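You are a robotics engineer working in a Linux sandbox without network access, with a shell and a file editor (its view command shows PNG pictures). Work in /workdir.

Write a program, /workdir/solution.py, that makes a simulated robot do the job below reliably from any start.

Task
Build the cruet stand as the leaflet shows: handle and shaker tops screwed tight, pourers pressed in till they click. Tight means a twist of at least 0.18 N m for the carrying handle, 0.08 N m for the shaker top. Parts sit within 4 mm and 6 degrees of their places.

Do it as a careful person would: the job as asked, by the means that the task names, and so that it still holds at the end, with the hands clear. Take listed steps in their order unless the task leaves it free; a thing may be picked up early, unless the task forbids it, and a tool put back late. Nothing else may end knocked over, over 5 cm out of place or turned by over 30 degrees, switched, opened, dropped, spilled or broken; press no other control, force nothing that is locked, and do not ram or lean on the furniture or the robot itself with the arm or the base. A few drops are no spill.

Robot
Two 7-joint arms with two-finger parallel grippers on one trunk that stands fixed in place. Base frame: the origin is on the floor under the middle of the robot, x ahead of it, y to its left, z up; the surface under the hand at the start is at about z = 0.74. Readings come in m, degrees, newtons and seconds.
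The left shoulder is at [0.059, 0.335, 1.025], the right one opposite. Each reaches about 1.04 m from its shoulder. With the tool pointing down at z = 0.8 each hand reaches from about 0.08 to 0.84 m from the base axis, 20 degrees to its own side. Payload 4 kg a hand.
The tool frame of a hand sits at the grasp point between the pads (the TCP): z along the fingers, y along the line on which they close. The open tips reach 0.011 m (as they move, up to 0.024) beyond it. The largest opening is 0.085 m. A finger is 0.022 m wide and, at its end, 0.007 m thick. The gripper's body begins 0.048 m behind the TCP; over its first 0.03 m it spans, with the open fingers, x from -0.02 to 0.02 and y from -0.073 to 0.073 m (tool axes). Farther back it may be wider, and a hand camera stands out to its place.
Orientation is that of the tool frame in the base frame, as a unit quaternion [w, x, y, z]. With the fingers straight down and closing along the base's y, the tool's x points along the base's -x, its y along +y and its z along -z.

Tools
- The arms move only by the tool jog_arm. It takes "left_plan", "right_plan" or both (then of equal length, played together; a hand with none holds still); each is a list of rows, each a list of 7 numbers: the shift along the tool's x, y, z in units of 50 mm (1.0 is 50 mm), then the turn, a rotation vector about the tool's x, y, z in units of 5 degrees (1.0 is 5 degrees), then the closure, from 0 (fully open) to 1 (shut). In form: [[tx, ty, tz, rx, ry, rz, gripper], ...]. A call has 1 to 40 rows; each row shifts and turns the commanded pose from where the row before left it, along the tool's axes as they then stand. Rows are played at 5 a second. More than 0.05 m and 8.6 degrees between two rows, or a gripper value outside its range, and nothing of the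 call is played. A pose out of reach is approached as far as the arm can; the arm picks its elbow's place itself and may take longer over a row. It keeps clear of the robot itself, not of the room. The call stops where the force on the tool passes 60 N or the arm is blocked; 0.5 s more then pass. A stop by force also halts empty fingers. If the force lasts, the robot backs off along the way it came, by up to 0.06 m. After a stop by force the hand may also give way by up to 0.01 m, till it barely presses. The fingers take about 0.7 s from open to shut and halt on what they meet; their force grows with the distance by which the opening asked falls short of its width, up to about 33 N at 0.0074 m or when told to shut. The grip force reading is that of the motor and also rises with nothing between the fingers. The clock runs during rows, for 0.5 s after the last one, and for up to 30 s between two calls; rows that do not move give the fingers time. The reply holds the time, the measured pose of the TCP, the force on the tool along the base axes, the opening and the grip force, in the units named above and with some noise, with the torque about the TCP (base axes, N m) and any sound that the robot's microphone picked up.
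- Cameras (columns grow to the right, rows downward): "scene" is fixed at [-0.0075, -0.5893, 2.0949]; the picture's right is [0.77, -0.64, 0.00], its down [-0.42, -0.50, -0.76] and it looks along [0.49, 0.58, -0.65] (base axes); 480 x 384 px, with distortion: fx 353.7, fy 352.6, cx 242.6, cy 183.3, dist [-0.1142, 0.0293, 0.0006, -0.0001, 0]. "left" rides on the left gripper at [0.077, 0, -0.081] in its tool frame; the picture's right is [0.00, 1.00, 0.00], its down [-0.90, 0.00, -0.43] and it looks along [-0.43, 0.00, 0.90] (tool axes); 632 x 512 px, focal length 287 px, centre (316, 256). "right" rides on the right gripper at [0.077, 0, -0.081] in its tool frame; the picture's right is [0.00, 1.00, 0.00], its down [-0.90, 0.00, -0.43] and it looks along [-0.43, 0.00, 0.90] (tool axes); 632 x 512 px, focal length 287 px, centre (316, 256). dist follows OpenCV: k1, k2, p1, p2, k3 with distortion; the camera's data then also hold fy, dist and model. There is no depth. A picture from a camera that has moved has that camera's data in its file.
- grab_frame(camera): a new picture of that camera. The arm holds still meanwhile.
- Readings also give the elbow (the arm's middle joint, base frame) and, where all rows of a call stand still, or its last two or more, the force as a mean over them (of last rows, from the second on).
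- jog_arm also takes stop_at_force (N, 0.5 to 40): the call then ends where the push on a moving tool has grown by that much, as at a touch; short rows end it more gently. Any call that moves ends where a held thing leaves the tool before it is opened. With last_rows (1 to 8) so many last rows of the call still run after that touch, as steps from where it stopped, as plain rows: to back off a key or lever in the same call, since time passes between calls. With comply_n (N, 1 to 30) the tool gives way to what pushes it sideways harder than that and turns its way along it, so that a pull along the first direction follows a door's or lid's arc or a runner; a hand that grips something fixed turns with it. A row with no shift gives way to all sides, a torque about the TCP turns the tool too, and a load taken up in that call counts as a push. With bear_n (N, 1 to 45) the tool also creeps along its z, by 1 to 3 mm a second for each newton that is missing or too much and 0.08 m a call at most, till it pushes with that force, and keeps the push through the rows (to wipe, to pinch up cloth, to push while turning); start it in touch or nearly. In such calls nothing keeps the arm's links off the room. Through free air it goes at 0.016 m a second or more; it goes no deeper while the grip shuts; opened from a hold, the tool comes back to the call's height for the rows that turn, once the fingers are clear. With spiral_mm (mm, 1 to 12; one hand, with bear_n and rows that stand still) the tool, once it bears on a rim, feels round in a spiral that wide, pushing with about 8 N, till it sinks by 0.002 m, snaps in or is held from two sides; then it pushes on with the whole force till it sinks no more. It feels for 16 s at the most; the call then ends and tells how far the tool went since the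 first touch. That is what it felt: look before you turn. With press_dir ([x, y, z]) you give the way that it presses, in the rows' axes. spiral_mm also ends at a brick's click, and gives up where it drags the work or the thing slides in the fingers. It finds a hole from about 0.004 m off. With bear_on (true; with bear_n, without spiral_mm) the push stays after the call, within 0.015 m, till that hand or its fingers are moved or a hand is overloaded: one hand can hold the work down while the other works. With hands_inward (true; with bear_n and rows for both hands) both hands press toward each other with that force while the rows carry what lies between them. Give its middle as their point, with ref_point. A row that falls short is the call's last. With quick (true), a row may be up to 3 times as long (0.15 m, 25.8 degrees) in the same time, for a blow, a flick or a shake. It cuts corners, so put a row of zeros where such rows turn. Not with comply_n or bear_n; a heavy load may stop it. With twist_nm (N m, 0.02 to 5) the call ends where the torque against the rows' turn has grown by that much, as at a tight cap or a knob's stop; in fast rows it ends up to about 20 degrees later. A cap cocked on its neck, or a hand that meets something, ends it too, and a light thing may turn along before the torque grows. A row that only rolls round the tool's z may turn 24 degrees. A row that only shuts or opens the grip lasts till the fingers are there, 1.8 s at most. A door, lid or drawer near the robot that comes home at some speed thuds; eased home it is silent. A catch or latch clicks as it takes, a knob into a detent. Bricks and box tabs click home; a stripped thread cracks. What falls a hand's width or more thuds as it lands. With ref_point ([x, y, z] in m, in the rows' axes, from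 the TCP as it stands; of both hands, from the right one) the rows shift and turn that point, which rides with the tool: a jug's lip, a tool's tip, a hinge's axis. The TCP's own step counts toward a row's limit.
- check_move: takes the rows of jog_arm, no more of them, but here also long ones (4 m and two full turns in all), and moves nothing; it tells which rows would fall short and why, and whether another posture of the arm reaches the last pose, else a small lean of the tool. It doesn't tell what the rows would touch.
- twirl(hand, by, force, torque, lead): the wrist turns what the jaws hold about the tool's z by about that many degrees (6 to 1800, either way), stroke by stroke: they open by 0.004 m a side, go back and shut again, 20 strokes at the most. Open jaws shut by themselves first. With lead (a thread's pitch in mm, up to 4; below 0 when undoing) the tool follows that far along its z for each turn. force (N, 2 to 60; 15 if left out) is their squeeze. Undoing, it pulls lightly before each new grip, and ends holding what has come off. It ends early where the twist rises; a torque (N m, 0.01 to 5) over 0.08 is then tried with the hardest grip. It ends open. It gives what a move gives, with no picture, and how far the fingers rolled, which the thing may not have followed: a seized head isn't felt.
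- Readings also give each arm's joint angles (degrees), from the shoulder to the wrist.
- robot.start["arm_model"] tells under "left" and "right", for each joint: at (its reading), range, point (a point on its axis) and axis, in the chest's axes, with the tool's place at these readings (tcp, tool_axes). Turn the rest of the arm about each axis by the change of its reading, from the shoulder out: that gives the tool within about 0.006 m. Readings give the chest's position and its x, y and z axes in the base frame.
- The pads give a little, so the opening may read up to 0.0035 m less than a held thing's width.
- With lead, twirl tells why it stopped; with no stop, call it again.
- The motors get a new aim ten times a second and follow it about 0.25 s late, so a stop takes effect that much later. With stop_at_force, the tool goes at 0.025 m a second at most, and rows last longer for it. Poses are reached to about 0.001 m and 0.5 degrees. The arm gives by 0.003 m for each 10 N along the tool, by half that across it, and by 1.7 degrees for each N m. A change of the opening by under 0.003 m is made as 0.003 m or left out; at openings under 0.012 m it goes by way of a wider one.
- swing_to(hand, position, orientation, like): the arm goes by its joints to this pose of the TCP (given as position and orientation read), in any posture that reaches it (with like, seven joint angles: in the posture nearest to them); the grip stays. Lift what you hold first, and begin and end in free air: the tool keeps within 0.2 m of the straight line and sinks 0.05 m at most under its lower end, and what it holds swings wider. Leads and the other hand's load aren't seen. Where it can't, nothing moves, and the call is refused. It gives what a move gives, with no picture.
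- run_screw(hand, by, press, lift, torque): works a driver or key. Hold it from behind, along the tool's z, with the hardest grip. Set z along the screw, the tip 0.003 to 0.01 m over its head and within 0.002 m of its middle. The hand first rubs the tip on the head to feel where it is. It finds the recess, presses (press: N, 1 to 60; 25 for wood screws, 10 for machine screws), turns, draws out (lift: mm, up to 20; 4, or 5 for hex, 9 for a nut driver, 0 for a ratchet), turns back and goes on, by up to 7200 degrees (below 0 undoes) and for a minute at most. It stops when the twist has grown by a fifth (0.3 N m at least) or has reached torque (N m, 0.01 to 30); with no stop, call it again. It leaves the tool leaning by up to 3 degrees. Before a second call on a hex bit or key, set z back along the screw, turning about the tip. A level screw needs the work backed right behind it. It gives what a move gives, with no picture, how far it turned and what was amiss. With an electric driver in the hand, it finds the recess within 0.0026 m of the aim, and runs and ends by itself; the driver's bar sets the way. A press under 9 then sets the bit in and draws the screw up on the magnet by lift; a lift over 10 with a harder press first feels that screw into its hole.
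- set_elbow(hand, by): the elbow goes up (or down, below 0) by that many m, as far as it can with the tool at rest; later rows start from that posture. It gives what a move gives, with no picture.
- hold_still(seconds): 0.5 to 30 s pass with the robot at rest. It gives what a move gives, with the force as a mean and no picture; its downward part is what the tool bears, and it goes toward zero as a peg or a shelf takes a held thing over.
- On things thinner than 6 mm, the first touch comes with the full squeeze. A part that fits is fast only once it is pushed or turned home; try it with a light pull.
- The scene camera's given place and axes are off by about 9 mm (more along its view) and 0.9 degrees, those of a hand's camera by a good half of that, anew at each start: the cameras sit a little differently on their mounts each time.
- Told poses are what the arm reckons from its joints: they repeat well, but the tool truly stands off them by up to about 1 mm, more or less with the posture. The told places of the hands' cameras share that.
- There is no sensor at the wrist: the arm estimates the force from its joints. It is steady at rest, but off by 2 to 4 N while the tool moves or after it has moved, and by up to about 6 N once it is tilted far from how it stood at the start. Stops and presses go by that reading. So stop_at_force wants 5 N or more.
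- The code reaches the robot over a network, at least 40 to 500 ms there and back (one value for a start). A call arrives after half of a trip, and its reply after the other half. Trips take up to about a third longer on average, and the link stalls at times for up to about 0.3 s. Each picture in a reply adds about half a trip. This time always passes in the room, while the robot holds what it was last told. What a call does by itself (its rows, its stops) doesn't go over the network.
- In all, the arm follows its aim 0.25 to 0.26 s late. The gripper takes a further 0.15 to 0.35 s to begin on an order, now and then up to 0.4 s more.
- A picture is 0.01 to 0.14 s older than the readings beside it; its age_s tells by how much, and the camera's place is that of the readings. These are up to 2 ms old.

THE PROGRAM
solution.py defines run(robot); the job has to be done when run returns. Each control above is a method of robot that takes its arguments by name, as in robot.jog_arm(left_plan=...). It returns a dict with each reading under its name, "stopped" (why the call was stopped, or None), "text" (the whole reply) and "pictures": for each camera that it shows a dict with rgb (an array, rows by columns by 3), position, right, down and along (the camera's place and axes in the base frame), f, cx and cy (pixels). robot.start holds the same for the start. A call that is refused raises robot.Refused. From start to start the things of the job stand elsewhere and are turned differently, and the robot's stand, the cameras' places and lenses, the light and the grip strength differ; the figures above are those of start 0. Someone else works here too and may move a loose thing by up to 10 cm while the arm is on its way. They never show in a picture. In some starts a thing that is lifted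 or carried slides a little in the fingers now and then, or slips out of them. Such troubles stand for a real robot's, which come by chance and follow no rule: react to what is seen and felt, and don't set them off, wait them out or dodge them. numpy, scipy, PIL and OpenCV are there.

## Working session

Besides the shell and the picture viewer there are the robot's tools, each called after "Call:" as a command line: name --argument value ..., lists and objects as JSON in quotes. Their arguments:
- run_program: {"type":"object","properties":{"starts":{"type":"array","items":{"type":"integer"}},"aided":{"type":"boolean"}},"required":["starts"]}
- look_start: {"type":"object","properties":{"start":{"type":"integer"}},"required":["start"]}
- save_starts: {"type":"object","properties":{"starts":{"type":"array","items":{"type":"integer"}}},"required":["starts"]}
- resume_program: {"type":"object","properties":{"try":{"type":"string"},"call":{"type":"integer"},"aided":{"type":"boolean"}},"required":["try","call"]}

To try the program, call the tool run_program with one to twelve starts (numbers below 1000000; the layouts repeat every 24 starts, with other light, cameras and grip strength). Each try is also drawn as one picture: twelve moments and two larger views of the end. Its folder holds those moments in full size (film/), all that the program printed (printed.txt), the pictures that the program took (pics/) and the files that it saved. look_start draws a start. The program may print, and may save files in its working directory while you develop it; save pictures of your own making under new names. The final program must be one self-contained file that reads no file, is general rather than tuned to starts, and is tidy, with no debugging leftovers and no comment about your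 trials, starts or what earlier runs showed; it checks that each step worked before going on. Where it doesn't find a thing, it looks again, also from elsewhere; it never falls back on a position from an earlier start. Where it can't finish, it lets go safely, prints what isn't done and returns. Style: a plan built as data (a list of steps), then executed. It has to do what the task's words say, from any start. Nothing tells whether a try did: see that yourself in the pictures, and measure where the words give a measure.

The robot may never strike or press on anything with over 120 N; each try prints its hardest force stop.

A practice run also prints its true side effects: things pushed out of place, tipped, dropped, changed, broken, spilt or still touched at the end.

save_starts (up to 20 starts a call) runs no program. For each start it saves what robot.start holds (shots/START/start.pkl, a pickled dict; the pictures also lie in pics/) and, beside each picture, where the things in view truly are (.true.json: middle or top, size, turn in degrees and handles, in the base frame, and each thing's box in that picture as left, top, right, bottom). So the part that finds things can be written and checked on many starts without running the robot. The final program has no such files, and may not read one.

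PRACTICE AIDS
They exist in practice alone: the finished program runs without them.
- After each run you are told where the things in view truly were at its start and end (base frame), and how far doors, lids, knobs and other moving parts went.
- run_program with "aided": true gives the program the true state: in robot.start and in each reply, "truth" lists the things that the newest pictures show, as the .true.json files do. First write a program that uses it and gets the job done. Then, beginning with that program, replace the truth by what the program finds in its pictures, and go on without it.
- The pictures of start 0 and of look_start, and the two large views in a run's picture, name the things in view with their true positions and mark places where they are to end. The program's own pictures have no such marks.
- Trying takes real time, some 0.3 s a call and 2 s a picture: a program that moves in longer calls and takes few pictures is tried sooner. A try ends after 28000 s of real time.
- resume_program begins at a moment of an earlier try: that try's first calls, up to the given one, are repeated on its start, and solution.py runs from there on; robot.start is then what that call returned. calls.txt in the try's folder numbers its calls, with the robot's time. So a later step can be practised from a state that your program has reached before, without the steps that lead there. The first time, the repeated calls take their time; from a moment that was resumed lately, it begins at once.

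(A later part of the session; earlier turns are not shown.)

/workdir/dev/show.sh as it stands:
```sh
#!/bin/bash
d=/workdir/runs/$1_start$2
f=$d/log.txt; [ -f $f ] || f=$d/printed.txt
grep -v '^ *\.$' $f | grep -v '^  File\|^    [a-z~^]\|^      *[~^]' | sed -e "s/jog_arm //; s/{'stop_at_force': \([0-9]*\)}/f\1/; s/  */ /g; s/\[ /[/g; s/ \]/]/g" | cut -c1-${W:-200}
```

Call:
run_program --starts '[33,58,35,36,37,38,70,77]' --aided true

```text
start 33: the program ran to its end; ended at 1517 s after 922 calls; force stops 0; side effects: none; picture: runs/030_start33/film.png
truly, at the start (base frame, m): cruet stand middle [0.601, -0.067, 0.774], turned 45.0 degrees; holed rail middle [0.595, 0.18, 0.774], turned -90.0 degrees; green oil cruet middle [0.747, -0.341, 0.806], turned 72.0 degrees; brown vinegar cruet middle [0.753, -0.253, 0.806], turned 72.0 degrees; white salt shaker middle [0.618, -0.439, 0.756], turned 179.0 degrees; black pepper shaker middle [0.669, -0.202, 0.783], turned 12.0 degrees; blue toothpick pot middle [0.565, -0.333, 0.783], turned -75.0 degrees; carrying handle middle [0.71, 0.185, 0.772], turned -112.0 degrees; pourer middle [0.705, 0.24, 0.772], turned -90.0 degrees; pourer middle [0.582, 0.075, 0.75], turned 81.0 degrees; shaker top middle [0.658, -0.35, 0.758], turned 97.0 degrees; shaker top middle [0.602, -0.241, 0.758], turned -107.0 degrees; white cruet board middle [0.65, -0.3, 0.745], turned -90.0 degrees; blue saucer middle [0.57, -0.65, 0.758], turned -90.0 degrees; glass holder middle [0.69, -0.647, 0.775], turned -90.0 degrees; white serving board middle [0.665, -0.65, 0.745], turned -90.0 degrees
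truly, at the end (base frame, m): cruet stand middle [0.418, 0.0, 0.774], turned 179.0 degrees; holed rail middle [0.418, 0.0, 0.788], turned 179.0 degrees; green oil cruet middle [0.465, -0.027, 0.812], turned -36.0 degrees; brown vinegar cruet middle [0.369, -0.025, 0.812], turned 83.0 degrees; white salt shaker middle [0.47, 0.033, 0.789], turned 139.0 degrees; black pepper shaker middle [0.366, 0.035, 0.789], turned 151.0 degrees; blue toothpick pot middle [0.418, 0.036, 0.789], turned -30.0 degrees; carrying handle middle [0.418, -0.026, 0.855], turned -105.0 degrees; pourer middle [0.465, -0.027, 0.882], turned -135.0 degrees; pourer middle [0.369, -0.025, 0.882], turned -132.0 degrees; shaker top middle [0.366, 0.035, 0.823], turned -133.0 degrees; shaker top middle [0.47, 0.033, 0.823], turned 6.0 degrees; blue saucer middle [0.57, -0.65, 0.758], turned -90.0 degrees
The cruet stand is built.

start 58: the program ran to its end; ended at 1587 s after 923 calls; force stops 0; side effects: none; picture: runs/030_start58/film.png
truly, at the start (base frame, m): cruet stand middle [0.639, -0.02, 0.774], turned -79.0 degrees; holed rail middle [0.57, 0.215, 0.774], turned -87.0 degrees; green oil cruet middle [0.795, -0.319, 0.762], turned 90.0 degrees; brown vinegar cruet middle [0.717, -0.236, 0.806], turned -146.0 degrees; white salt shaker middle [0.5, -0.221, 0.783], turned -127.0 degrees; black pepper shaker middle [0.703, -0.118, 0.762], turned 2.0 degrees; blue toothpick pot middle [0.592, -0.184, 0.783], turned -85.0 degrees; carrying handle middle [0.686, 0.125, 0.764], turned -155.0 degrees; pourer middle [0.677, 0.28, 0.772], turned -87.0 degrees; pourer middle [0.68, 0.22, 0.772], turned -87.0 degrees; shaker top middle [0.598, -0.231, 0.758],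 turned -111.0 degrees; shaker top middle [0.525, -0.29, 0.758], turned -90.0 degrees; red drying board middle [0.625, 0.217, 0.756], turned -87.0 degrees; white cruet board middle [0.6, -0.25, 0.745], turned -90.0 degrees; cruet stand leaflet middle [0.877, 0.075, 0.873], turned -90.0 degrees
truly, at the end (base frame, m): cruet stand middle [0.422, 0.0, 0.774], turned 178.0 degrees; holed rail middle [0.421, 0.0, 0.788], turned 178.0 degrees; green oil cruet middle [0.468, -0.029, 0.812], turned 97.0 degrees; brown vinegar cruet middle [0.372, -0.024, 0.812], turned -71.0 degrees; white salt shaker middle [0.476, 0.032, 0.789], turned -65.0 degrees; black pepper shaker middle [0.37, 0.037, 0.789], turned -155.0 degrees; blue toothpick pot middle [0.422, 0.036, 0.789], turned -85.0 degrees; carrying handle middle [0.421, -0.026, 0.855], turned -77.0 degrees; pourer middle [0.468, -0.029, 0.882], turned -29.0 degrees; pourer middle [0.372, -0.024, 0.882], turned -47.0 degrees; shaker top middle [0.37, 0.037, 0.823], turned -18.0 degrees; shaker top middle [0.476, 0.032, 0.823], turned 2.0 degrees; blue saucer middle [0.52, -0.6, 0.758], turned -90.0 degrees; white serving board middle [0.615, -0.6, 0.745], turned -90.0 degrees; glass holder middle [0.64, -0.597, 0.775], turned -90.0 degrees; red napkin middle [0.368, -0.777, 0.768], its own corners [[0.347, -0.747, 0.741], [0.366, -0.901, 0.741], [0.464, -0.713, 0.767], [0.382, -0.628, 0.749]], 21% lying open
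The cruet stand is built.

start 35: the program ran to its end; ended at 1564 s after 966 calls; force stops 0; side effects: none; picture: runs/030_start35/film.png
truly, at the start (base frame, m): cruet stand middle [0.651, -0.009, 0.774], turned 163.0 degrees; holed rail middle [0.589, 0.234, 0.774], turned -89.0 degrees; green oil cruet middle [0.69, -0.429, 0.762], turned -5.0 degrees; brown vinegar cruet middle [0.788, -0.074, 0.763], turned -2.0 degrees; white salt shaker middle [0.744, -0.218, 0.783], turned -112.0 degrees; black pepper shaker middle [0.686, -0.178, 0.783], turned -165.0 degrees; blue toothpick pot middle [0.667, -0.232, 0.783], turned -8.0 degrees; carrying handle middle [0.721, 0.174, 0.772], turned 24.0 degrees; pourer middle [0.698, 0.296, 0.772], turned -89.0 degrees; pourer middle [0.576, 0.111, 0.75], turned -110.0 degrees; shaker top middle [0.612, -0.21, 0.758], turned 32.0 degrees; shaker top middle [0.575, -0.29, 0.758], turned -90.0 degrees; red drying board middle [0.644, 0.235, 0.756], turned -89.0 degrees; white cruet board middle [0.65, -0.25, 0.745], turned -90.0 degrees; cruet stand leaflet middle [0.904, 0.117, 0.873], turned -91.0 degrees
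truly, at the end (base frame, m): cruet stand middle [0.422, -0.001, 0.774], turned 177.0 degrees; holed rail middle [0.421, -0.002, 0.788], turned 177.0 degrees; green oil cruet middle [0.467, -0.031, 0.812], turned -53.0 degrees; brown vinegar cruet middle [0.372, -0.025, 0.812], turned -8.0 degrees; black pepper shaker middle [0.37, 0.036, 0.789], turned 70.0 degrees; blue toothpick pot middle [0.425, 0.034, 0.789], turned 171.0 degrees; carrying handle middle [0.42, -0.027, 0.855], turned 63.0 degrees; pourer middle [0.372, -0.025, 0.882], turned 20.0 degrees; shaker top middle [0.37, 0.036, 0.823], turned 162.0 degrees; shaker top middle [0.475, 0.03, 0.823], turned -28.0 degrees; blue saucer middle [0.57, -0.6, 0.758], turned -90.0 degrees; red napkin middle [0.418, -0.777, 0.768], its own corners [[0.397, -0.747, 0.741], [0.416, -0.901, 0.741], [0.514, -0.713, 0.767], [0.432, -0.628, 0.749]], 21% lying open
The cruet stand is built.

start 36: the program ran to its end; ended at 2075 s after 1066 calls; force stops 0; side effects: none; picture: runs/030_start36/film.png
truly, at the start (base frame, m): cruet stand middle [0.65, -0.02, 0.774], turned -91.0 degrees; holed rail middle [0.645, 0.23, 0.774], turned -90.0 degrees; green oil cruet middle [0.895, -0.348, 0.762], turned -94.0 degrees; brown vinegar cruet middle [0.778, -0.205, 0.806], turned -90.0 degrees; white salt shaker middle [0.7, -0.315, 0.783], turned -90.0 degrees; black pepper shaker middle [0.719, -0.191, 0.783], turned -129.0 degrees; blue toothpick pot middle [0.677, -0.248, 0.783], turned -123.0 degrees; carrying handle middle [0.743, 0.201, 0.772], turned -107.0 degrees; pourer middle [0.755, 0.29, 0.772], turned -90.0 degrees; pourer middle [0.559, 0.104, 0.75], turned 58.0 degrees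; shaker top middle [0.649, -0.166, 0.758], turned 134.0 degrees; shaker top middle [0.64, -0.301, 0.758], turned 175.0 degrees; white cruet board middle [0.7, -0.25, 0.745], turned -90.0 degrees; red drying board middle [0.7, 0.23, 0.756], turned -90.0 degrees
truly, at the end (base frame, m): cruet stand middle [0.419, 0.0, 0.774], turned 178.0 degrees; holed rail middle [0.418, 0.0, 0.788], turned 178.0 degrees; green oil cruet middle [0.466, -0.03, 0.812], turned -20.0 degrees; brown vinegar cruet middle [0.368, -0.025, 0.812], turned -96.0 degrees; white salt shaker middle [0.471, 0.032, 0.789], turned -55.0 degrees; black pepper shaker middle [0.368, 0.035, 0.789], turned 98.0 degrees; blue toothpick pot middle [0.419, 0.036, 0.789], turned -150.0 degrees; carrying handle middle [0.418, -0.026, 0.855], turned -54.0 degrees; pourer middle [0.466, -0.03, 0.882], turned -103.0 degrees; pourer middle [0.368, -0.025, 0.882], turned 87.0 degrees; shaker top middle [0.368, 0.035, 0.823], turned -140.0 degrees; shaker top middle [0.471, 0.032, 0.823], turned -73.0 degrees; blue saucer middle [0.62, -0.6, 0.758], turned -90.0 degrees; red napkin middle [0.468, -0.777, 0.768], its own corners [[0.447, -0.747, 0.741], [0.466, -0.901, 0.741], [0.564, -0.713, 0.767], [0.482, -0.628, 0.749]], 21% lying open
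oil cruet: it slipped from the fingers
vinegar pourer: it slipped from the fingers
salt shaker: the stand is not where it was
The cruet stand is built.

start 37: the program ran to its end; ended at 1883 s after 1091 calls; force stops 0; side effects: none; picture: runs/030_start37/film.png
truly, at the start (base frame, m): cruet stand middle [0.592, -0.029, 0.774], turned 108.0 degrees; holed rail middle [0.595, 0.23, 0.774], turned -90.0 degrees; green oil cruet middle [0.757, -0.284, 0.806], turned 32.0 degrees; brown vinegar cruet middle [0.767, -0.156, 0.806], turned -64.0 degrees; white salt shaker middle [0.662, -0.32, 0.783], turned 65.0 degrees; black pepper shaker middle [0.682, -0.175, 0.783], turned -149.0 degrees; blue toothpick pot middle [0.624, -0.228, 0.783], turned -148.0 degrees; carrying handle middle [0.686, 0.258, 0.772], turned -100.0 degrees; pourer middle [0.638, 0.119, 0.75], turned 83.0 degrees; pourer middle [0.7, 0.122, 0.75], turned 65.0 degrees; shaker top middle [0.567, -0.198, 0.758], turned 117.0 degrees; shaker top middle [0.591, -0.295, 0.758], turned -8.0 degrees; red drying board middle [0.65, 0.23, 0.756], turned -90.0 degrees; white cruet board middle [0.648, -0.252, 0.745], turned -91.0 degrees; blue saucer middle [0.57, -0.6, 0.758], turned -90.0 degrees; cruet stand leaflet middle [0.903, 0.115, 0.873], turned -95.0 degrees
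truly, at the end (base frame, m): cruet stand middle [0.424, 0.0, 0.774], turned 176.0 degrees; holed rail middle [0.423, 0.0, 0.788], turned 175.0 degrees; green oil cruet middle [0.47, -0.031, 0.812], turned 166.0 degrees; brown vinegar cruet middle [0.374, -0.021, 0.812], turned -97.0 degrees; carrying handle middle [0.422, -0.026, 0.855], turned -130.0 degrees; pourer middle [0.47, -0.031, 0.882], turned 69.0 degrees; pourer middle [0.374, -0.021, 0.882], turned -88.0 degrees; blue saucer middle [0.57, -0.6, 0.758], turned -90.0 degrees; red napkin middle [0.418, -0.777, 0.768], its own corners [[0.397, -0.747, 0.741], [0.416, -0.901, 0.741], [0.514, -0.713, 0.767], [0.432, -0.628, 0.749]], 21% lying open
stand: it slipped from the fingers
rail: it slipped from the fingers
vinegar cruet: it slipped from the fingers
The cruet stand is built.

start 38: the program ran to its end; ended at 2518 s after 1472 calls; force stops 0; side effects: none; picture: runs/030_start38/film.png
truly, at the start (base frame, m): cruet stand middle [0.69, -0.066, 0.774], turned -138.0 degrees; holed rail middle [0.595, 0.18, 0.774], turned -90.0 degrees; green oil cruet middle [0.74, -0.367, 0.806], turned 46.0 degrees; brown vinegar cruet middle [0.829, -0.326, 0.762], turned 89.0 degrees; white salt shaker middle [0.639, -0.387, 0.783], turned 56.0 degrees; black pepper shaker middle [0.617, -0.206, 0.783], turned 160.0 degrees; blue toothpick pot middle [0.602, -0.281, 0.783], turned 140.0 degrees; carrying handle middle [0.761, 0.07, 0.754], turned -58.0 degrees; pourer middle [0.641, 0.075, 0.75], turned 90.0 degrees; pourer middle [0.705, 0.18, 0.772], turned -90.0 degrees; shaker top middle [0.556, -0.22, 0.758], turned 55.0 degrees; shaker top middle [0.555, -0.341, 0.758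], turned -89.0 degrees; white cruet board middle [0.63, -0.3, 0.745], turned -89.0 degrees; red drying board middle [0.65, 0.18, 0.756], turned -90.0 degrees
truly, at the end (base frame, m): cruet stand middle [0.423, 0.001, 0.774], turned 175.0 degrees; holed rail middle [0.424, 0.001, 0.788], turned 175.0 degrees; green oil cruet middle [0.47, -0.029, 0.812], turned 56.0 degrees; brown vinegar cruet middle [0.374, -0.021, 0.812], turned -142.0 degrees; white salt shaker middle [0.478, 0.031, 0.789], turned 126.0 degrees; black pepper shaker middle [0.375, 0.039, 0.789], turned -160.0 degrees; blue toothpick pot middle [0.427, 0.036, 0.789], turned 139.0 degrees; carrying handle middle [0.421, -0.025, 0.855], turned 6.0 degrees; pourer middle [0.374, -0.021, 0.882], turned -20.0 degrees; pourer middle [0.47, -0.029, 0.882], turned -178.0 degrees; shaker top middle [0.478, 0.031, 0.823], turned -150.0 degrees; shaker top middle [0.375, 0.039, 0.823], turned 20.0 degrees; blue saucer middle [0.57, -0.65, 0.758], turned -90.0 degrees; white cruet board middle [0.63, -0.3, 0.745], turned -89.0 degrees
handle: it slipped from the fingers
pepper shaker: it slipped from the fingers
pepper shaker: no way to get at the pepper shaker
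pepper shaker: no way to get at the top
pepper shaker: no way to get at the pepper shaker
The cruet stand is built.

start 70: the program ran to its end; ended at 1977 s after 1030 calls; force stops 0; side effects: none; picture: runs/030_start70/film.png
truly, at the start (base frame, m): cruet stand middle [0.719, 0.105, 0.774], turned -78.0 degrees; holed rail middle [0.647, 0.328, 0.774], turned -97.0 degrees; green oil cruet middle [0.89, -0.3, 0.762], turned -90.0 degrees; brown vinegar cruet middle [0.896, -0.06, 0.762], turned 89.0 degrees; white salt shaker middle [0.7, -0.215, 0.783], turned -90.0 degrees; black pepper shaker middle [0.72, -0.081, 0.783], turned 11.0 degrees; blue toothpick pot middle [0.61, -0.083, 0.783], turned 54.0 degrees; carrying handle middle [0.754, 0.273, 0.772], turned 141.0 degrees; pourer middle [0.764, 0.373, 0.772], turned -97.0 degrees; pourer middle [0.756, 0.314, 0.772], turned -97.0 degrees; shaker top middle [0.638, -0.133, 0.758], turned -179.0 degrees; shaker top middle [0.756, -0.201, 0.758], turned 98.0 degrees; red drying board middle [0.702, 0.321, 0.756], turned -97.0 degrees; white cruet board middle [0.7, -0.15, 0.745], turned -90.0 degrees
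truly, at the end (base frame, m): cruet stand middle [0.42, 0.0, 0.774], turned 179.0 degrees; holed rail middle [0.42, 0.0, 0.788], turned 178.0 degrees; green oil cruet middle [0.467, -0.027, 0.812], turned -8.0 degrees; brown vinegar cruet middle [0.37, -0.023, 0.812], turned -67.0 degrees; white salt shaker middle [0.473, 0.033, 0.789], turned 76.0 degrees; black pepper shaker middle [0.368, 0.036, 0.789], turned 68.0 degrees; blue toothpick pot middle [0.42, 0.037, 0.789], turned 25.0 degrees; carrying handle middle [0.42, -0.026, 0.855], turned 56.0 degrees; pourer middle [0.37, -0.023, 0.882], turned -174.0 degrees; pourer middle [0.467, -0.027, 0.882], turned -101.0 degrees; shaker top middle [0.473, 0.033, 0.823], turned -148.0 degrees; shaker top middle [0.368, 0.036, 0.823], turned 161.0 degrees; red napkin middle [0.468, -0.677, 0.768], its own corners [[0.447, -0.647, 0.741], [0.466, -0.801, 0.741], [0.564, -0.613, 0.767], [0.482, -0.528, 0.749]], 21% lying open; blue saucer middle [0.62, -0.5, 0.758], turned -90.0 degrees
vinegar cruet: no way to get at the vinegar cruet
vinegar pourer: the stand is not where it was
The cruet stand is built.

start 77: the program ran to its end; ended at 2162 s after 1063 calls; force stops 0; side effects: none; picture: runs/030_start77/film.png
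truly, at the start (base frame, m): cruet stand middle [0.634, -0.054, 0.774], turned -86.0 degrees; holed rail middle [0.595, 0.18, 0.774], turned -90.0 degrees; green oil cruet middle [0.749, -0.336, 0.806], turned -66.0 degrees; brown vinegar cruet middle [0.673, -0.13, 0.779], turned 9.0 degrees; white salt shaker middle [0.65, -0.365, 0.783], turned -90.0 degrees; black pepper shaker middle [0.566, -0.317, 0.783], turned -116.0 degrees; blue toothpick pot middle [0.681, -0.291, 0.783], turned -156.0 degrees; carrying handle middle [0.725, 0.129, 0.772], turned 134.0 degrees; pourer middle [0.64, 0.069, 0.75], turned -65.0 degrees; pourer middle [0.701, 0.071, 0.75], turned 82.0 degrees; shaker top middle [0.575, -0.26, 0.758], turned -90.0 degrees; shaker top middle [0.567, -0.205, 0.758], turned -136.0 degrees; white cruet board middle [0.65, -0.3, 0.745], turned -90.0 degrees; red drying board middle [0.65, 0.18, 0.756], turned -90.0 degrees; blue saucer middle [0.57, -0.65, 0.758], turned -90.0 degrees; glass holder middle [0.69, -0.647, 0.775], turned -90.0 degrees
truly, at the end (base frame, m): cruet stand middle [0.422, 0.0, 0.774], turned 180.0 degrees; holed rail middle [0.422, 0.0, 0.788], turned 180.0 degrees; green oil cruet middle [0.469, -0.024, 0.812], turned -73.0 degrees; brown vinegar cruet middle [0.375, -0.027, 0.812], turned -172.0 degrees; white salt shaker middle [0.475, 0.034, 0.789], turned 44.0 degrees; black pepper shaker middle [0.369, 0.035, 0.789], turned 9.0 degrees; blue toothpick pot middle [0.421, 0.036, 0.789], turned -169.0 degrees; carrying handle middle [0.422, -0.026, 0.855], turned -76.0 degrees; pourer middle [0.469, -0.024, 0.882], turned -94.0 degrees; pourer middle [0.375, -0.027, 0.882], turned -19.0 degrees; shaker top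 middle [0.369, 0.035, 0.823], turned 24.0 degrees; shaker top middle [0.475, 0.034, 0.823], turned -53.0 degrees; blue saucer middle [0.57, -0.65, 0.758], turned -90.0 degrees
stand: it slipped from the fingers
oil pourer: the fingers did not close on it
The cruet stand is built.
```

View /workdir/runs/030_start37/film.png

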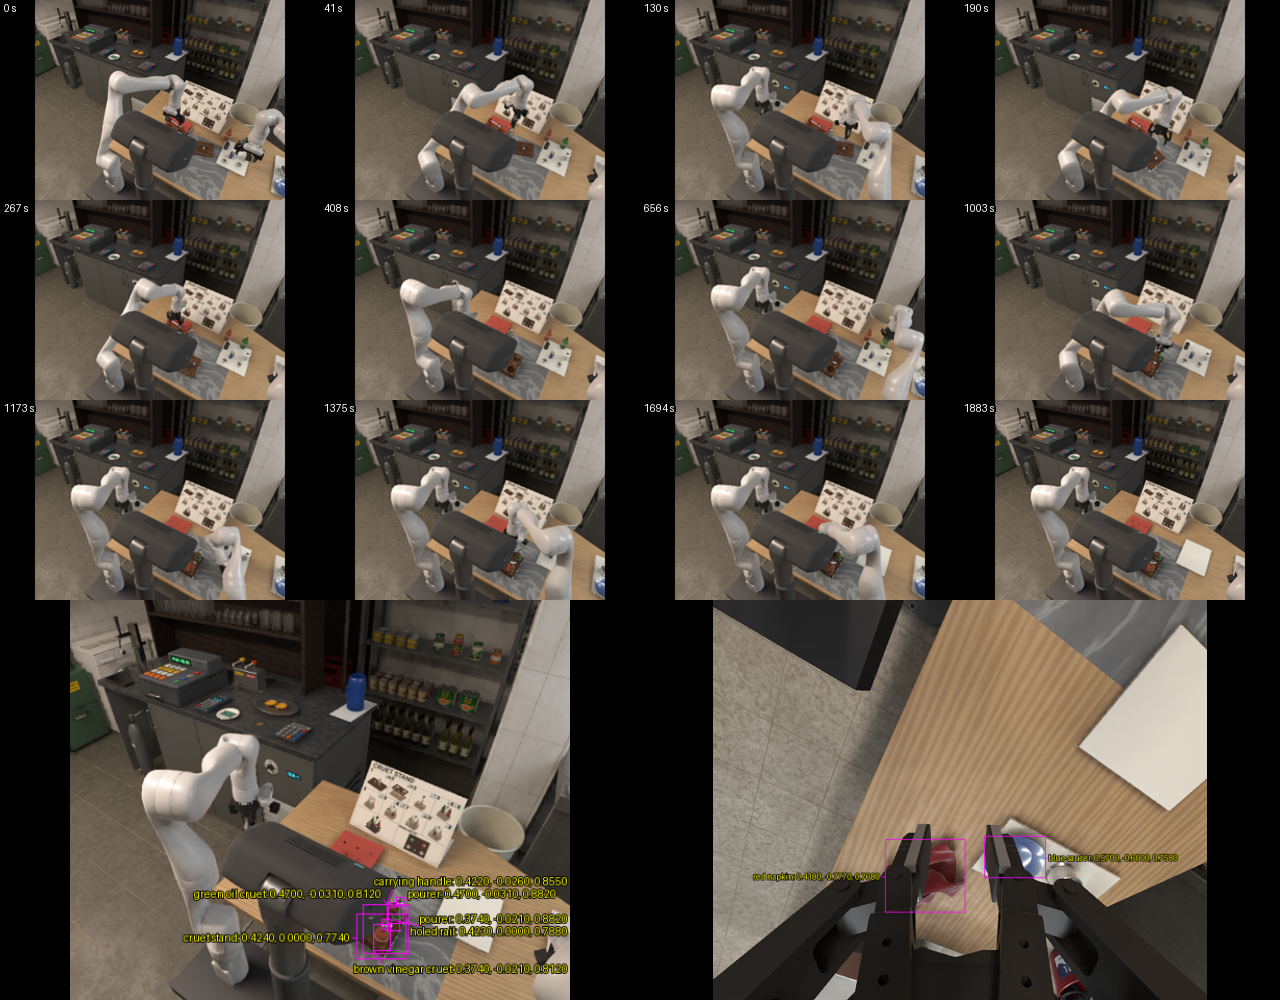

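```bash
cd /workdir; for s in 36 37 77; do echo "== $s"; W=200 dev/show.sh 030 $s | grep -v "f6\|bear_n\|f5" | grep -B5 -A4 "TROUBLE\|REFUSED\|JOINTS" | cut -c1-175; done
```

```text
== 36
 251 #104 confirm stand [102, 104] True [1.02, 1.02, 0.99] moved [-1.1 0.1 -0.] err [-3.3 -0.9 -0.1] tilt 0/0 dyaw 0.1
 251 #104 in hand rail 104 [1.27, 1.27] moved [-0.2 0.1 -0.4] 0 err [-0.5 0.1 -1.4] tilt 0/0 dyaw 0.4
 251 #104 aim [415.8 -25.9 807.4]
 276 #120 sits rail [118, 120] True [1.71, 1.71] err [-2.3 0.1 -0.1] tilt 0/0 dyaw 0.1
 276 #120 STEP set_in handle cpu 49
 285 #124 JOINTS [-8. 70. -1. 23. -32. 87. 121.] [-8. 69. 0. 25. -33. 86. 122.] [786.3 264.3 890.] [0. 0.6]
 289 #128 confirm handle [126, 128] True [0.56, 1.19, 0.57, 1.11, 1.09, 1.19, 0.4] moved [-3.7 0.4 -1.] err [-0.1 -0.4 -0.6] tilt 89/88
 306 #135 confirm handle [133, 135] True [1.07, 1.17, 1.02, 1.1, 1.07, 1.18, 0.03] moved [3. 0.5 -0.4] err [1.4 0.6 -0.8] tilt 89/88
 306 #135 way handle left w0/0 a90 lean 16 cost -0.2 -> None [734.1 136.5 770.1]
 338 #151 confirm handle [149, 151] True [1.0, 1.13, 0.98, 1.12, 1.08, 1.13, 0.29] moved [-4.9 0.1 0.4] err [-0.2 -0.2 -0.6] tilt 89/88
--
 724 #293 in hand oil cruet 293 [0.12, 0.15] moved [-0. 0.1 0.] 0 err [2.7 -1.7 2.8] tilt 0/2
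 724 #293 aim [422.5 235.6 787.9]
 762 #310 confirm oil cruet [308, 310] True [1.48, 1.48, 1.46] moved [-1.2 0.3 -0.] err [-1.3 0.7 -0.] tilt 0/0
 762 #310 way oil cruet left w21/31 a0 lean 0 cost 0.6 -> oil cruet [463.6 -28.4 755.7]
 774 #317 l {} [418.5 240.8 880.7] F [-0.9 1.2 -0.9] Tz -0.04 w 0.0 stopped in row 3 (left hand): the held thing left the tool; the commanded pose is now the measured one 
 775 #318 TROUBLE it slipped from the fingers
 777 #319 STEP set_in oil cruet cpu 60
 777 #319 SEARCH oil cruet [418.6 241. 820.3]
 802 #332 found [413.5 239.7 796.6] [-0. -0. 1.]
 810 #337 confirm oil cruet [335, 337] True [1.6, 1.6, 1.62] moved [-0.4 -1.7 -0.] err [-2. -1. 0.6] tilt 0/0
--
 984 #434 way pourer left w8/20 a0 lean 0 cost 0.1 -> None None
 998 #441 l f40 [467.3 -30. 907.4] F [-2. 1. 4.4] Tz 0.02 w 6.9 TOUCH {'heard': 'snap'}
1004 #444 STEP set_in vinegar pourer cpu 65
1022 #454 confirm pourer [452, 454] True [0.92, 0.92, 0.89, 0.89, 0.81, 0.92, 0.19] moved [0.5 0.4 0.8] err [-0.3 -0.2 0.5] tilt 90/90
1022 #454 way pourer right w21/31 a60 lean 29 cost 5.9 -> U [420. -320. 740.]
1050 #465 JOINTS [33. 36. 0. 81. 29. 91. -103.] [33. 37. 0. 79. 29. 91. -103.] [479.8 -234.1 983.1] [0.1 55.9]
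1051 #466 TROUBLE it slipped from the fingers
1051 #466 STEP set_in vinegar pourer cpu 66
1051 #466 SEARCH pourer [481.6 -248.8 973.1]
1075 #480 found [489.8 -392.7 751.1] [0.4 0.9 0.]
1087 #487 confirm pourer [485, 487] True [0.91, 0.91, 0.93, 0.93, 0.91, 0.92, 0.52] moved [0.4 0.8 0.4] err [0.2 1.1 0.5] tilt 90/90
--
1232 #575 l f40 [369.9 -28.2 907.5] F [-0.1 3.2 5.6] Tz 0.02 w 7.1 TOUCH {'heard': 'snap'}
1237 #578 STEP set_in salt shaker cpu 72
1255 #588 confirm salt shaker [586, 588] True [0.91, 0.91, 0.88] moved [0.2 0.2 -0.] err [-0.4 -0.6 -1.2] tilt 0/0
1255 #588 way salt shaker right w33/43 a0 lean 0 cost 1.5 -> salt shaker [470.3 30.4 755.5]
1277 #600 confirm rail [598, 600] False [0.64, 0.63] moved [0. 0. 0.] err [-0.8 0.2 -0.5] tilt 0/0 dyaw -0.0
1277 #600 TROUBLE the stand is not where it was
1285 #604 in hand salt shaker 604 [0.7, 0.81] moved [0.1 0. -0.1] 0 err [0.8 0.2 1.2] tilt 0/0
1285 #604 aim [419.9 -240.1 804.6]
1296 #611 STEP set_in salt shaker cpu 74
1296 #611 SEARCH rail [417.2 -0.8 791.5]
== 37
 0 #0 STEP survey table cpu 1
 86 #43 stock rai595,230 sta592,-29 oil758,-284 vin768,-157 pot625,-228 pep683,-175 sal662,-321 han687,258L top592,-295 pou699,122L top568,-198 pou639,119L
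 86 #43 STEP draw_near stand cpu 46
 132 #50 confirm stand [48, 50] True [1.28, 1.28, 1.2] moved [1.3 0.9 -0.1] err [1.6 0.9 -0.4] tilt 0/0 dyaw 0.2
 132 #50 way stand right w25/35 a0 lean 0 cost 0.8 -> U [420. 0. 740.]
 145 #59 JOINTS [39. 39. 2. 95. -1. 46. 131.] [39. 40. 0. 94. -0. 46. 130.] [445.8 -22.9 825.4] [0. 11.7]
 147 #60 TROUBLE it slipped from the fingers
 149 #61 stock rai595,230 sta451,3 oil758,-284 vin768,-157 pot625,-228 pep683,-175 sal662,-321 han687,258L top592,-295 pou699,122L top568,-198 pou639,119L
 149 #61 STEP draw_near stand cpu 49
 149 #61 SEARCH stand [451.3 2.6 792.1]
 190 #79 found [474.6 4.3 755.5] [0. -0. 1.]
--
 253 #116 confirm stand [107, 112, 116] True [1.24, 1.24, 1.15] moved [1.2 -0.3 -0.1] err [-0.2 -0.1 -0.1] tilt 0/0 dyaw -0.1
 253 #116 STEP set_in rail cpu 53
 267 #123 confirm rail [121, 123] True [1.71, 1.71, 1.69] moved [-0.4 0.1 -0.] err [-0.1 -0.3 -0.5] tilt 0/0 dyaw -0.1
 267 #123 way rail left w48/68 a0 lean 0 cost 1.3 -> rail [420.8 -0.1 783.9]
 278 #132 l {} [620.5 229.6 823.9] F [0.1 -2. -0.4] Tz -0.11 w 0.0 stopped in row 1 (left hand): the held thing left the tool; the commanded pose is now the measured one 
 278 #132 JOINTS [10. 47. 1. 77. -0. 56. -10.] [11. 48. 0. 76. 0. 56. -11.] [620.5 229.6 823.9] [0.1 0.]
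 280 #133 TROUBLE it slipped from the fingers
 282 #134 STEP set_in rail cpu 53
 282 #134 SEARCH rail [594.6 229.8 808.9]
 313 #150 found [596.7 230.4 777.6] [-0. 0. 1.]
 330 #157 confirm rail [155, 157] True [1.74, 1.74, 1.76] moved [-0.2 -0.1 -0.] err [0.5 -0.7 -0.4] tilt 0/0 dyaw 0.4
--
 681 #305 sits oil cruet [303, 305] True [1.27, 1.27] err [0.1 0.8 -0.5] tilt 0/0
 681 #305 STEP set_in vinegar cruet cpu 63
 691 #311 confirm vinegar cruet [309, 311] True [1.31, 1.31, 1.31] moved [-0.4 1. -0.] err [1. -0.1 -0.9] tilt 0/0
 691 #311 way vinegar cruet right w21/31 a10 lean 10 cost 1.3 -> vinegar cruet [373.4 -22.3 755.5]
 702 #319 r {} [765.1 -156.7 895.5] F [-1.6 0.8 -1.5] Tz -0.12 w 0.0 stopped in row 1 (right hand): the held thing left the tool; the commanded pose is now the measured one 
 702 #319 JOINTS [14. 59. 2. 39. -2. 72. 2.] [14. 60. 0. 36. -0. 74. 1.] [765.1 -156.7 895.5] [0.1 0.2]
 703 #320 TROUBLE it slipped from the fingers
 705 #321 STEP set_in vinegar cruet cpu 64
 705 #321 SEARCH vinegar cruet [767.8 -155.8 835.7]
 737 #336 found [730. -84.4 761.8] [0.1 1. -0.1]
 753 #345 confirm vinegar cruet [343, 345] True [1.35, 1.35, 1.32, 1.32, 1.27, 1.34, 0.52] moved [0.9 1.4 -2.8] err [-0.8 2.2 1.] tilt 90/92
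== 77
 162 #59 way vinegar cruet right w46/56 a60 lean 14 cost 5.0 -> U [420. -240. 740.]
 192 #72 in hand vinegar cruet 72 [1.32, 1.37] moved [0. 0.2 -0.3] 0 err [-1. -0.8 1.] tilt 1/1
 192 #72 aim [421.2 -235.5 788.3]
 226 #87 confirm stand [85, 87] True [1.23, 1.22, 1.2] moved [-0.4 0.3 -0.] err [-1.2 0.4 -0.2] tilt 0/0 dyaw 0.8
 226 #87 way stand right w25/35 a0 lean 0 cost 0.9 -> U [420. 0. 740.]
 248 #97 JOINTS [39. 36. -1. 97. 1. 48. -37.] [40. 36. 0. 96. 0. 48. -37.] [428.4 -25.1 845.6] [0. 2.9]
 249 #98 TROUBLE it slipped from the fingers
 251 #99 stock rai595,180 sta427,1 oil749,-335 vin420,-240 pot681,-291 pep565,-317 sal650,-365 han725,128L top574,-259 pou640,70L top566,-204 pou701,71L
 251 #99 STEP draw_near stand cpu 56
 251 #99 SEARCH stand [427.4 1.1 812.5]
 302 #117 found [431.9 3.9 755.7] [0. -0. 1.]
--
 947 #388 way pourer left w21/31 a90 lean 0 cost 8.1 -> L [420. 266. 750.5]
 971 #401 in hand pourer 401 [1.34, 1.35] moved [-0.1 0.2 0.1] 0 err [0. -1.5 -0.2] tilt 90/90
 971 #401 aim [420.1 246.8 770.7]
 994 #415 confirm pourer [413, 415] True [1.07, 1.07, 1.09, 1.09, 1.08, 1.07, 0.51] moved [-0.6 0.9 0.1] err [-0.2 -0.8 0.5] tilt 90/90
 994 #415 way pourer left w21/31 a60 lean 30 cost 5.6 -> U [420. 320. 740.]
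1004 #421 TROUBLE the fingers did not close on it
1007 #422 STEP set_in oil pourer cpu 70
1013 #427 confirm pourer [425, 427] False [-0.5, -0.49, -0.5, -0.5] moved [0. 0. 0.] err [93.8 -14.8 0.5] tilt 90/90
1013 #427 SEARCH pourer [419.8 241.2 750.5]
1044 #441 found [325.7 255.7 750.5] [-0.3 -0.9 0.]
```

```bash
cd /workdir && W=200 dev/show.sh 030 38 | grep -v "f6\|bear_n\|f5" | awk '/STEP set_in pepper shaker/{f=1} f' | head -64 | cut -c1-165; echo; W=200 dev/show.sh 030 70 | grep -v "f6\|bear_n\|f5" | grep -B6 -A10 "TROUBLE\|REFUSED" | cut -c1-165
```

```text
1078 #583 STEP set_in pepper shaker cpu 76
1085 #590 confirm pepper shaker [588, 590] True [1.45, 1.45, 1.41] moved [-0.7 0.7 -0.] err [-0.8 -0. -1.3] tilt 0/0
1085 #590 way pepper shaker right w33/43 a0 lean 0 cost 1.3 -> pepper shaker [374. 37.2 755.4]
1096 #599 r {} [614.9 -205.9 947.4] F [3.5 -1.9 1.] Tz 0.16 w 0.0 stopped in row 5 (right hand): the held thing left the tool; the commanded pose is now the measured
1096 #599 JOINTS [13. 39. 0. 68. -0. 73. -12.] [13. 40. 0. 67. 0. 73. -13.] [614.9 -205.9 947.4] [0.1 0.2]
1098 #600 TROUBLE it slipped from the fingers
1099 #601 STEP set_in pepper shaker cpu 77
1099 #601 SEARCH pepper shaker [615.2 -205.9 915.5]
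1127 #616 found [583.3 -230.4 765.5] [-0.5 -0.9 0.]
1143 #623 confirm pepper shaker [621, 623] True [1.42, 1.45, 1.32, 1.33, 1.34, 1.45, 1.37] moved [-1. 0.4 -0.3] err [-1.7 -0. -0.9] tilt 90/90
1143 #623 way pepper shaker right w0/0 a90 lean 0 cost -1.6 -> None [585.8 -194.3 765.3]
1162 #638 confirm pepper shaker [636, 638] True [1.4, 1.4, 1.34, 1.34, 1.34, 1.39, 1.32] moved [1.7 -0.7 0.1] err [-2.1 0.4 -0.9] tilt 90/90
1162 #638 way pepper shaker right w0/0 a90 lean 0 cost -1.2 -> None [571.5 -186.7 765.1]
1193 #656 confirm pepper shaker [654, 656] False [0.0, 0.0, 0.0, 0.0] moved [0. 0. 0.] err [-4.3 1.5 -0.9] tilt 90/90
1193 #656 SEARCH pepper shaker [557.7 -216.5 765.1]
1479 #800 found [911.1 -574. 758.4] [-0.3 -1. -0.]
1479 #800 TROUBLE no way to get at the pepper shaker
1491 #801 STEP set_in pepper shaker cpu 117
1491 #801 SEARCH pepper shaker [911.1 -574. 758.4]
1601 #860 found [564.7 -211.1 765.1] [0.5 0.9 0.]
1601 #860 TROUBLE no way to get at the top
1607 #861 STEP set_in pepper shaker cpu 126
1607 #861 SEARCH top [555. -220.3 757.5]
1641 #877 found [530.9 -207.2 757.2] [0. 0. 1.]
1658 #887 confirm pepper shaker [885, 887] True [0.99, 0.99, 0.98, 0.99, 1.03, 0.99, 1.24] moved [25.8 47.5 -0.] err [-2.9 -3.7 -1.9] tilt 91/90
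1680 #897 confirm pepper shaker [895, 897] True [1.39, 1.39, 1.18, 1.29, 1.36, 1.34, 1.31] moved [2.1 3.8 0.7] err [-1.4 0.5 -0.9] tilt 90/90
1680 #897 way pepper shaker right w0/0 a90 lean 1 cost -2.3 -> None [588.1 -199.9 764.5]
1694 #906 TROUBLE no way to get at the pepper shaker
1696 #907 STEP set_in pepper shaker cpu 130
1696 #907 SEARCH pepper shaker [573.8 -224.7 765.1]
1724 #922 found [571.7 -225.3 765.2] [-0.5 -0.9 0.]
1739 #929 confirm pepper shaker [927, 929] True [1.42, 1.42, 1.4, 1.4, 1.37, 1.45, 1.33] moved [-0.9 0.9 0.9] err [-2. 0.5 -0.9] tilt 90/90
1739 #929 way pepper shaker right w0/0 a90 lean 2 cost -0.1 -> None [600.5 -203.3 764.1]
1765 #946 confirm pepper shaker [944, 946] True [1.54, 1.53, 1.42, 1.41, 1.39, 1.53, 0.98] moved [-0.7 -1.9 0.1] err [-1.8 -2.4 -0.9] tilt 90/90
1765 #946 way pepper shaker right w33/43 a105 lean 15 cost 7.9 -> L [420. -273. 756.5]
1784 #959 in hand pepper shaker 959 [1.27, 1.22] moved [-0. -0.2 -0.3] 0 err [-1. 1.5 -0.7] tilt 90/90
1784 #959 aim [420. -240.8 771.7]
1807 #975 confirm pepper shaker [971, 975] True [1.57, 1.57, 1.49, 1.5, 1.54, 1.56, 1.59] moved [0.5 -1.4 0.8] err [-0.4 -0.4 0.5] tilt 90/90
1807 #975 way pepper shaker right w33/43 a60 lean 30 cost 5.8 -> U [420. 240. 740.]
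1829 #988 in hand pepper shaker 988 [1.09, 1.13] moved [-0.1 0.2 0.] 0 err [-0.7 0.4 -0.9] tilt 0/0
1829 #988 aim [426.8 228.2 783.7]
1855 #1004 confirm pepper shaker [1002, 1004] True [1.55, 1.55, 1.53] moved [-0.2 0.1 0.] err [-0.7 -0. 0.] tilt 0/0
1855 #1004 way pepper shaker left w33/43 a10 lean 10 cost 1.5 -> pepper shaker [374. 37.2 755.4]
1870 #1016 confirm rail [1014, 1016] True [1.38, 1.38, 1.28] moved [-0.4 1.1 0.] err [-1.1 0.3 -0.6] tilt 0/0 dyaw 0.3
1870 #1016 in hand pepper shaker 1016 [1.04, 1.13] moved [0. -0.1 -0.1] 0 err [-0.1 1.1 -0.3] tilt 0/0
1870 #1016 aim [375.2 41. 819.7]
1884 #1026 sits pepper shaker [1024, 1026] True [1.39, 1.38] err [0.7 1.4 -0.6] tilt 0/0
1884 #1026 STEP set_in salt top cpu 136
1904 #1036 confirm top [1034, 1036] True [1.23, 1.23, 1.07, 1.23, 0.76] moved [-0.6 0.2 0.] err [-0.7 0. -0.7] tilt 0/0
1904 #1036 way top right w30/40 a0 lean 0 cost 1.6 -> salt top [477.4 30. 818.9]
1917 #1048 confirm salt shaker [1046, 1048] True [1.49, 1.49, 1.43] moved [0.6 0.1 -0.1] err [-1. -0.9 -0.6] tilt 0/0
1917 #1048 in hand top 1048 [1.11, 1.17] moved [-0.3 -0.4 0.3] 0 err [-0.1 -1.9 -1.4] tilt 0/1
1917 #1048 aim [478.3 30.5 845.3]
1929 #1058 sits top [1056, 1058] True [1.47, 1.47] err [-1. -0.9 -0.6] tilt 0/0
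1929 #1058 STEP screw_top salt top cpu 138
1929 #1058 stroke right 80.0
1934 #1063 confirm top [1061, 1063] True [1.6, 1.6, 1.67, 1.6, 1.22] moved [0.7 -0. 0.] err [-0.3 -0.9 -0.6] tilt 0/0
1934 #1063 way top right w30/40 a0 lean 0 cost 0.0 -> None None
1941 #1068 height top 4.9
2054 #1147 height top 0.1
2115 #1194 height top -0.2
2116 #1195 STEP set_in pepper top cpu 138
2124 #1202 confirm top [1200, 1202] True [1.34, 1.34, 1.37, 1.34, 1.01] moved [-0.4 0.3 0.] err [-0.7 -0.2 -0.6] tilt 0/0
2124 #1202 way top right w30/40 a0 lean 0 cost 1.6 -> pepper top [373.7 38.4 818.9]

 720 #299 way oil cruet left w21/31 a0 lean 0 cost 0.5 -> oil cruet [466.3 -26.8 755.6]
 739 #312 confirm rail [310, 312] True [1.53, 1.53, 1.47] moved [-0. 0.2 -0.2] err [-0.9 1. -0.6] tilt 0/0 dyaw 0.2
 739 #312 in hand oil cruet 312 [0.92, 1.17] moved [-0.3 0.1 -0.2] 0 err [-0.1 0.4 3.7] tilt 0/0
 739 #312 aim [466.7 -26.5 871.9]
 755 #322 sits oil cruet [320, 322] True [1.32, 1.32] err [0.3 0.5 -0.6] tilt 0/0
 755 #322 STEP set_in vinegar cruet cpu 61
 755 #322 TROUBLE no way to get at the vinegar cruet
 755 #322 STEP set_in vinegar cruet cpu 64
 755 #322 SEARCH vinegar cruet [898.7 -59. 761.5]
 804 #336 found [897.7 -58.8 761.6] [1. 0. -0.1]
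 821 #343 confirm vinegar cruet [341, 343] True [1.43, 1.43, 1.31, 1.31, 1.2, 1.35, 0.61] moved [1.4 0.5 -1.8] err [3.3 1.1 1.] tilt 90/92
 821 #343 way vinegar cruet right w46/56 a120 lean 26 cost 10.1 -> L [420. -296. 763.]
 847 #356 in hand vinegar cruet 356 [0.96, 1.08] moved [-0. 0. 0.1] 0 err [0.1 3.2 3.9] tilt 90/95
 847 #356 aim [420. -288.9 773.2]
 869 #371 confirm vinegar cruet [369, 371] True [1.45, 1.45, 1.23, 1.26, 1.06, 1.45, 0.7] moved [0.9 -0.2 -2.7] err [0.5 5. 1.] tilt 90/92
 869 #371 way vinegar cruet right w46/56 a60 lean 30 cost 4.8 -> U [420. 240. 740.]
 893 #384 in hand vinegar cruet 384 [0.43, 0.92] moved [-2.6 4.5 -4.9] 1 err [-0.6 2.9 1.6] tilt 1/3
--
1031 #458 way pourer left w8/20 a0 lean 0 cost 0.1 -> None None
1044 #465 l f40 [469.5 -28.6 907.] F [-2. -0.1 3.6] Tz 0.0 w 8.8 TOUCH {'heard': 'snap'}
1049 #468 STEP set_in vinegar pourer cpu 70
1060 #474 confirm pourer [472, 474] True [1.33, 1.33, 1.34] moved [0.1 -0.5 -0.] err [-0.2 0.9 -0.4] tilt 0/0
1060 #474 way pourer left w21/31 a0 lean 0 cost 2.1 -> vinegar pourer [370.8 -23.5 857.4]
1079 #487 confirm vinegar cruet [485, 487] False [1.38, 1.38, 0.0] moved [0. 0. 0.] err [0.8 -0.5 -0.6] tilt 0/0
1079 #487 TROUBLE the stand is not where it was
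1086 #491 in hand pourer 491 [0.8, 1.12] moved [0. 0. 2.] 0 err [-0. 0.6 1.3] tilt 0/1
1086 #491 aim [420.2 240. 776.3]
1096 #498 STEP set_in vinegar pourer cpu 71
1096 #498 SEARCH rail [419.6 0.9 791.4]
1128 #514 found [419.3 1. 792.2] [0. 0. 1.]
1148 #521 confirm pourer [519, 521] True [1.03, 1.03, 0.92] moved [-0.4 0.4 0.] err [-0.2 0.9 0.] tilt 0/0
1148 #521 way pourer left w21/31 a0 lean 0 cost 1.1 -> vinegar pourer [370.5 -23.5 858.2]
1165 #533 confirm vinegar cruet [531, 533] True [1.34, 1.34, 1.27] moved [-0.7 0.6 -0.] err [-0.2 0.2 0.2] tilt 0/0
1165 #533 in hand pourer 533 [0.8, 0.95] moved [-0.4 -0.1 0.3] 0 err [-0.1 0.7 1.] tilt 0/0
1165 #533 aim [370.2 -22.7 896.2]
```

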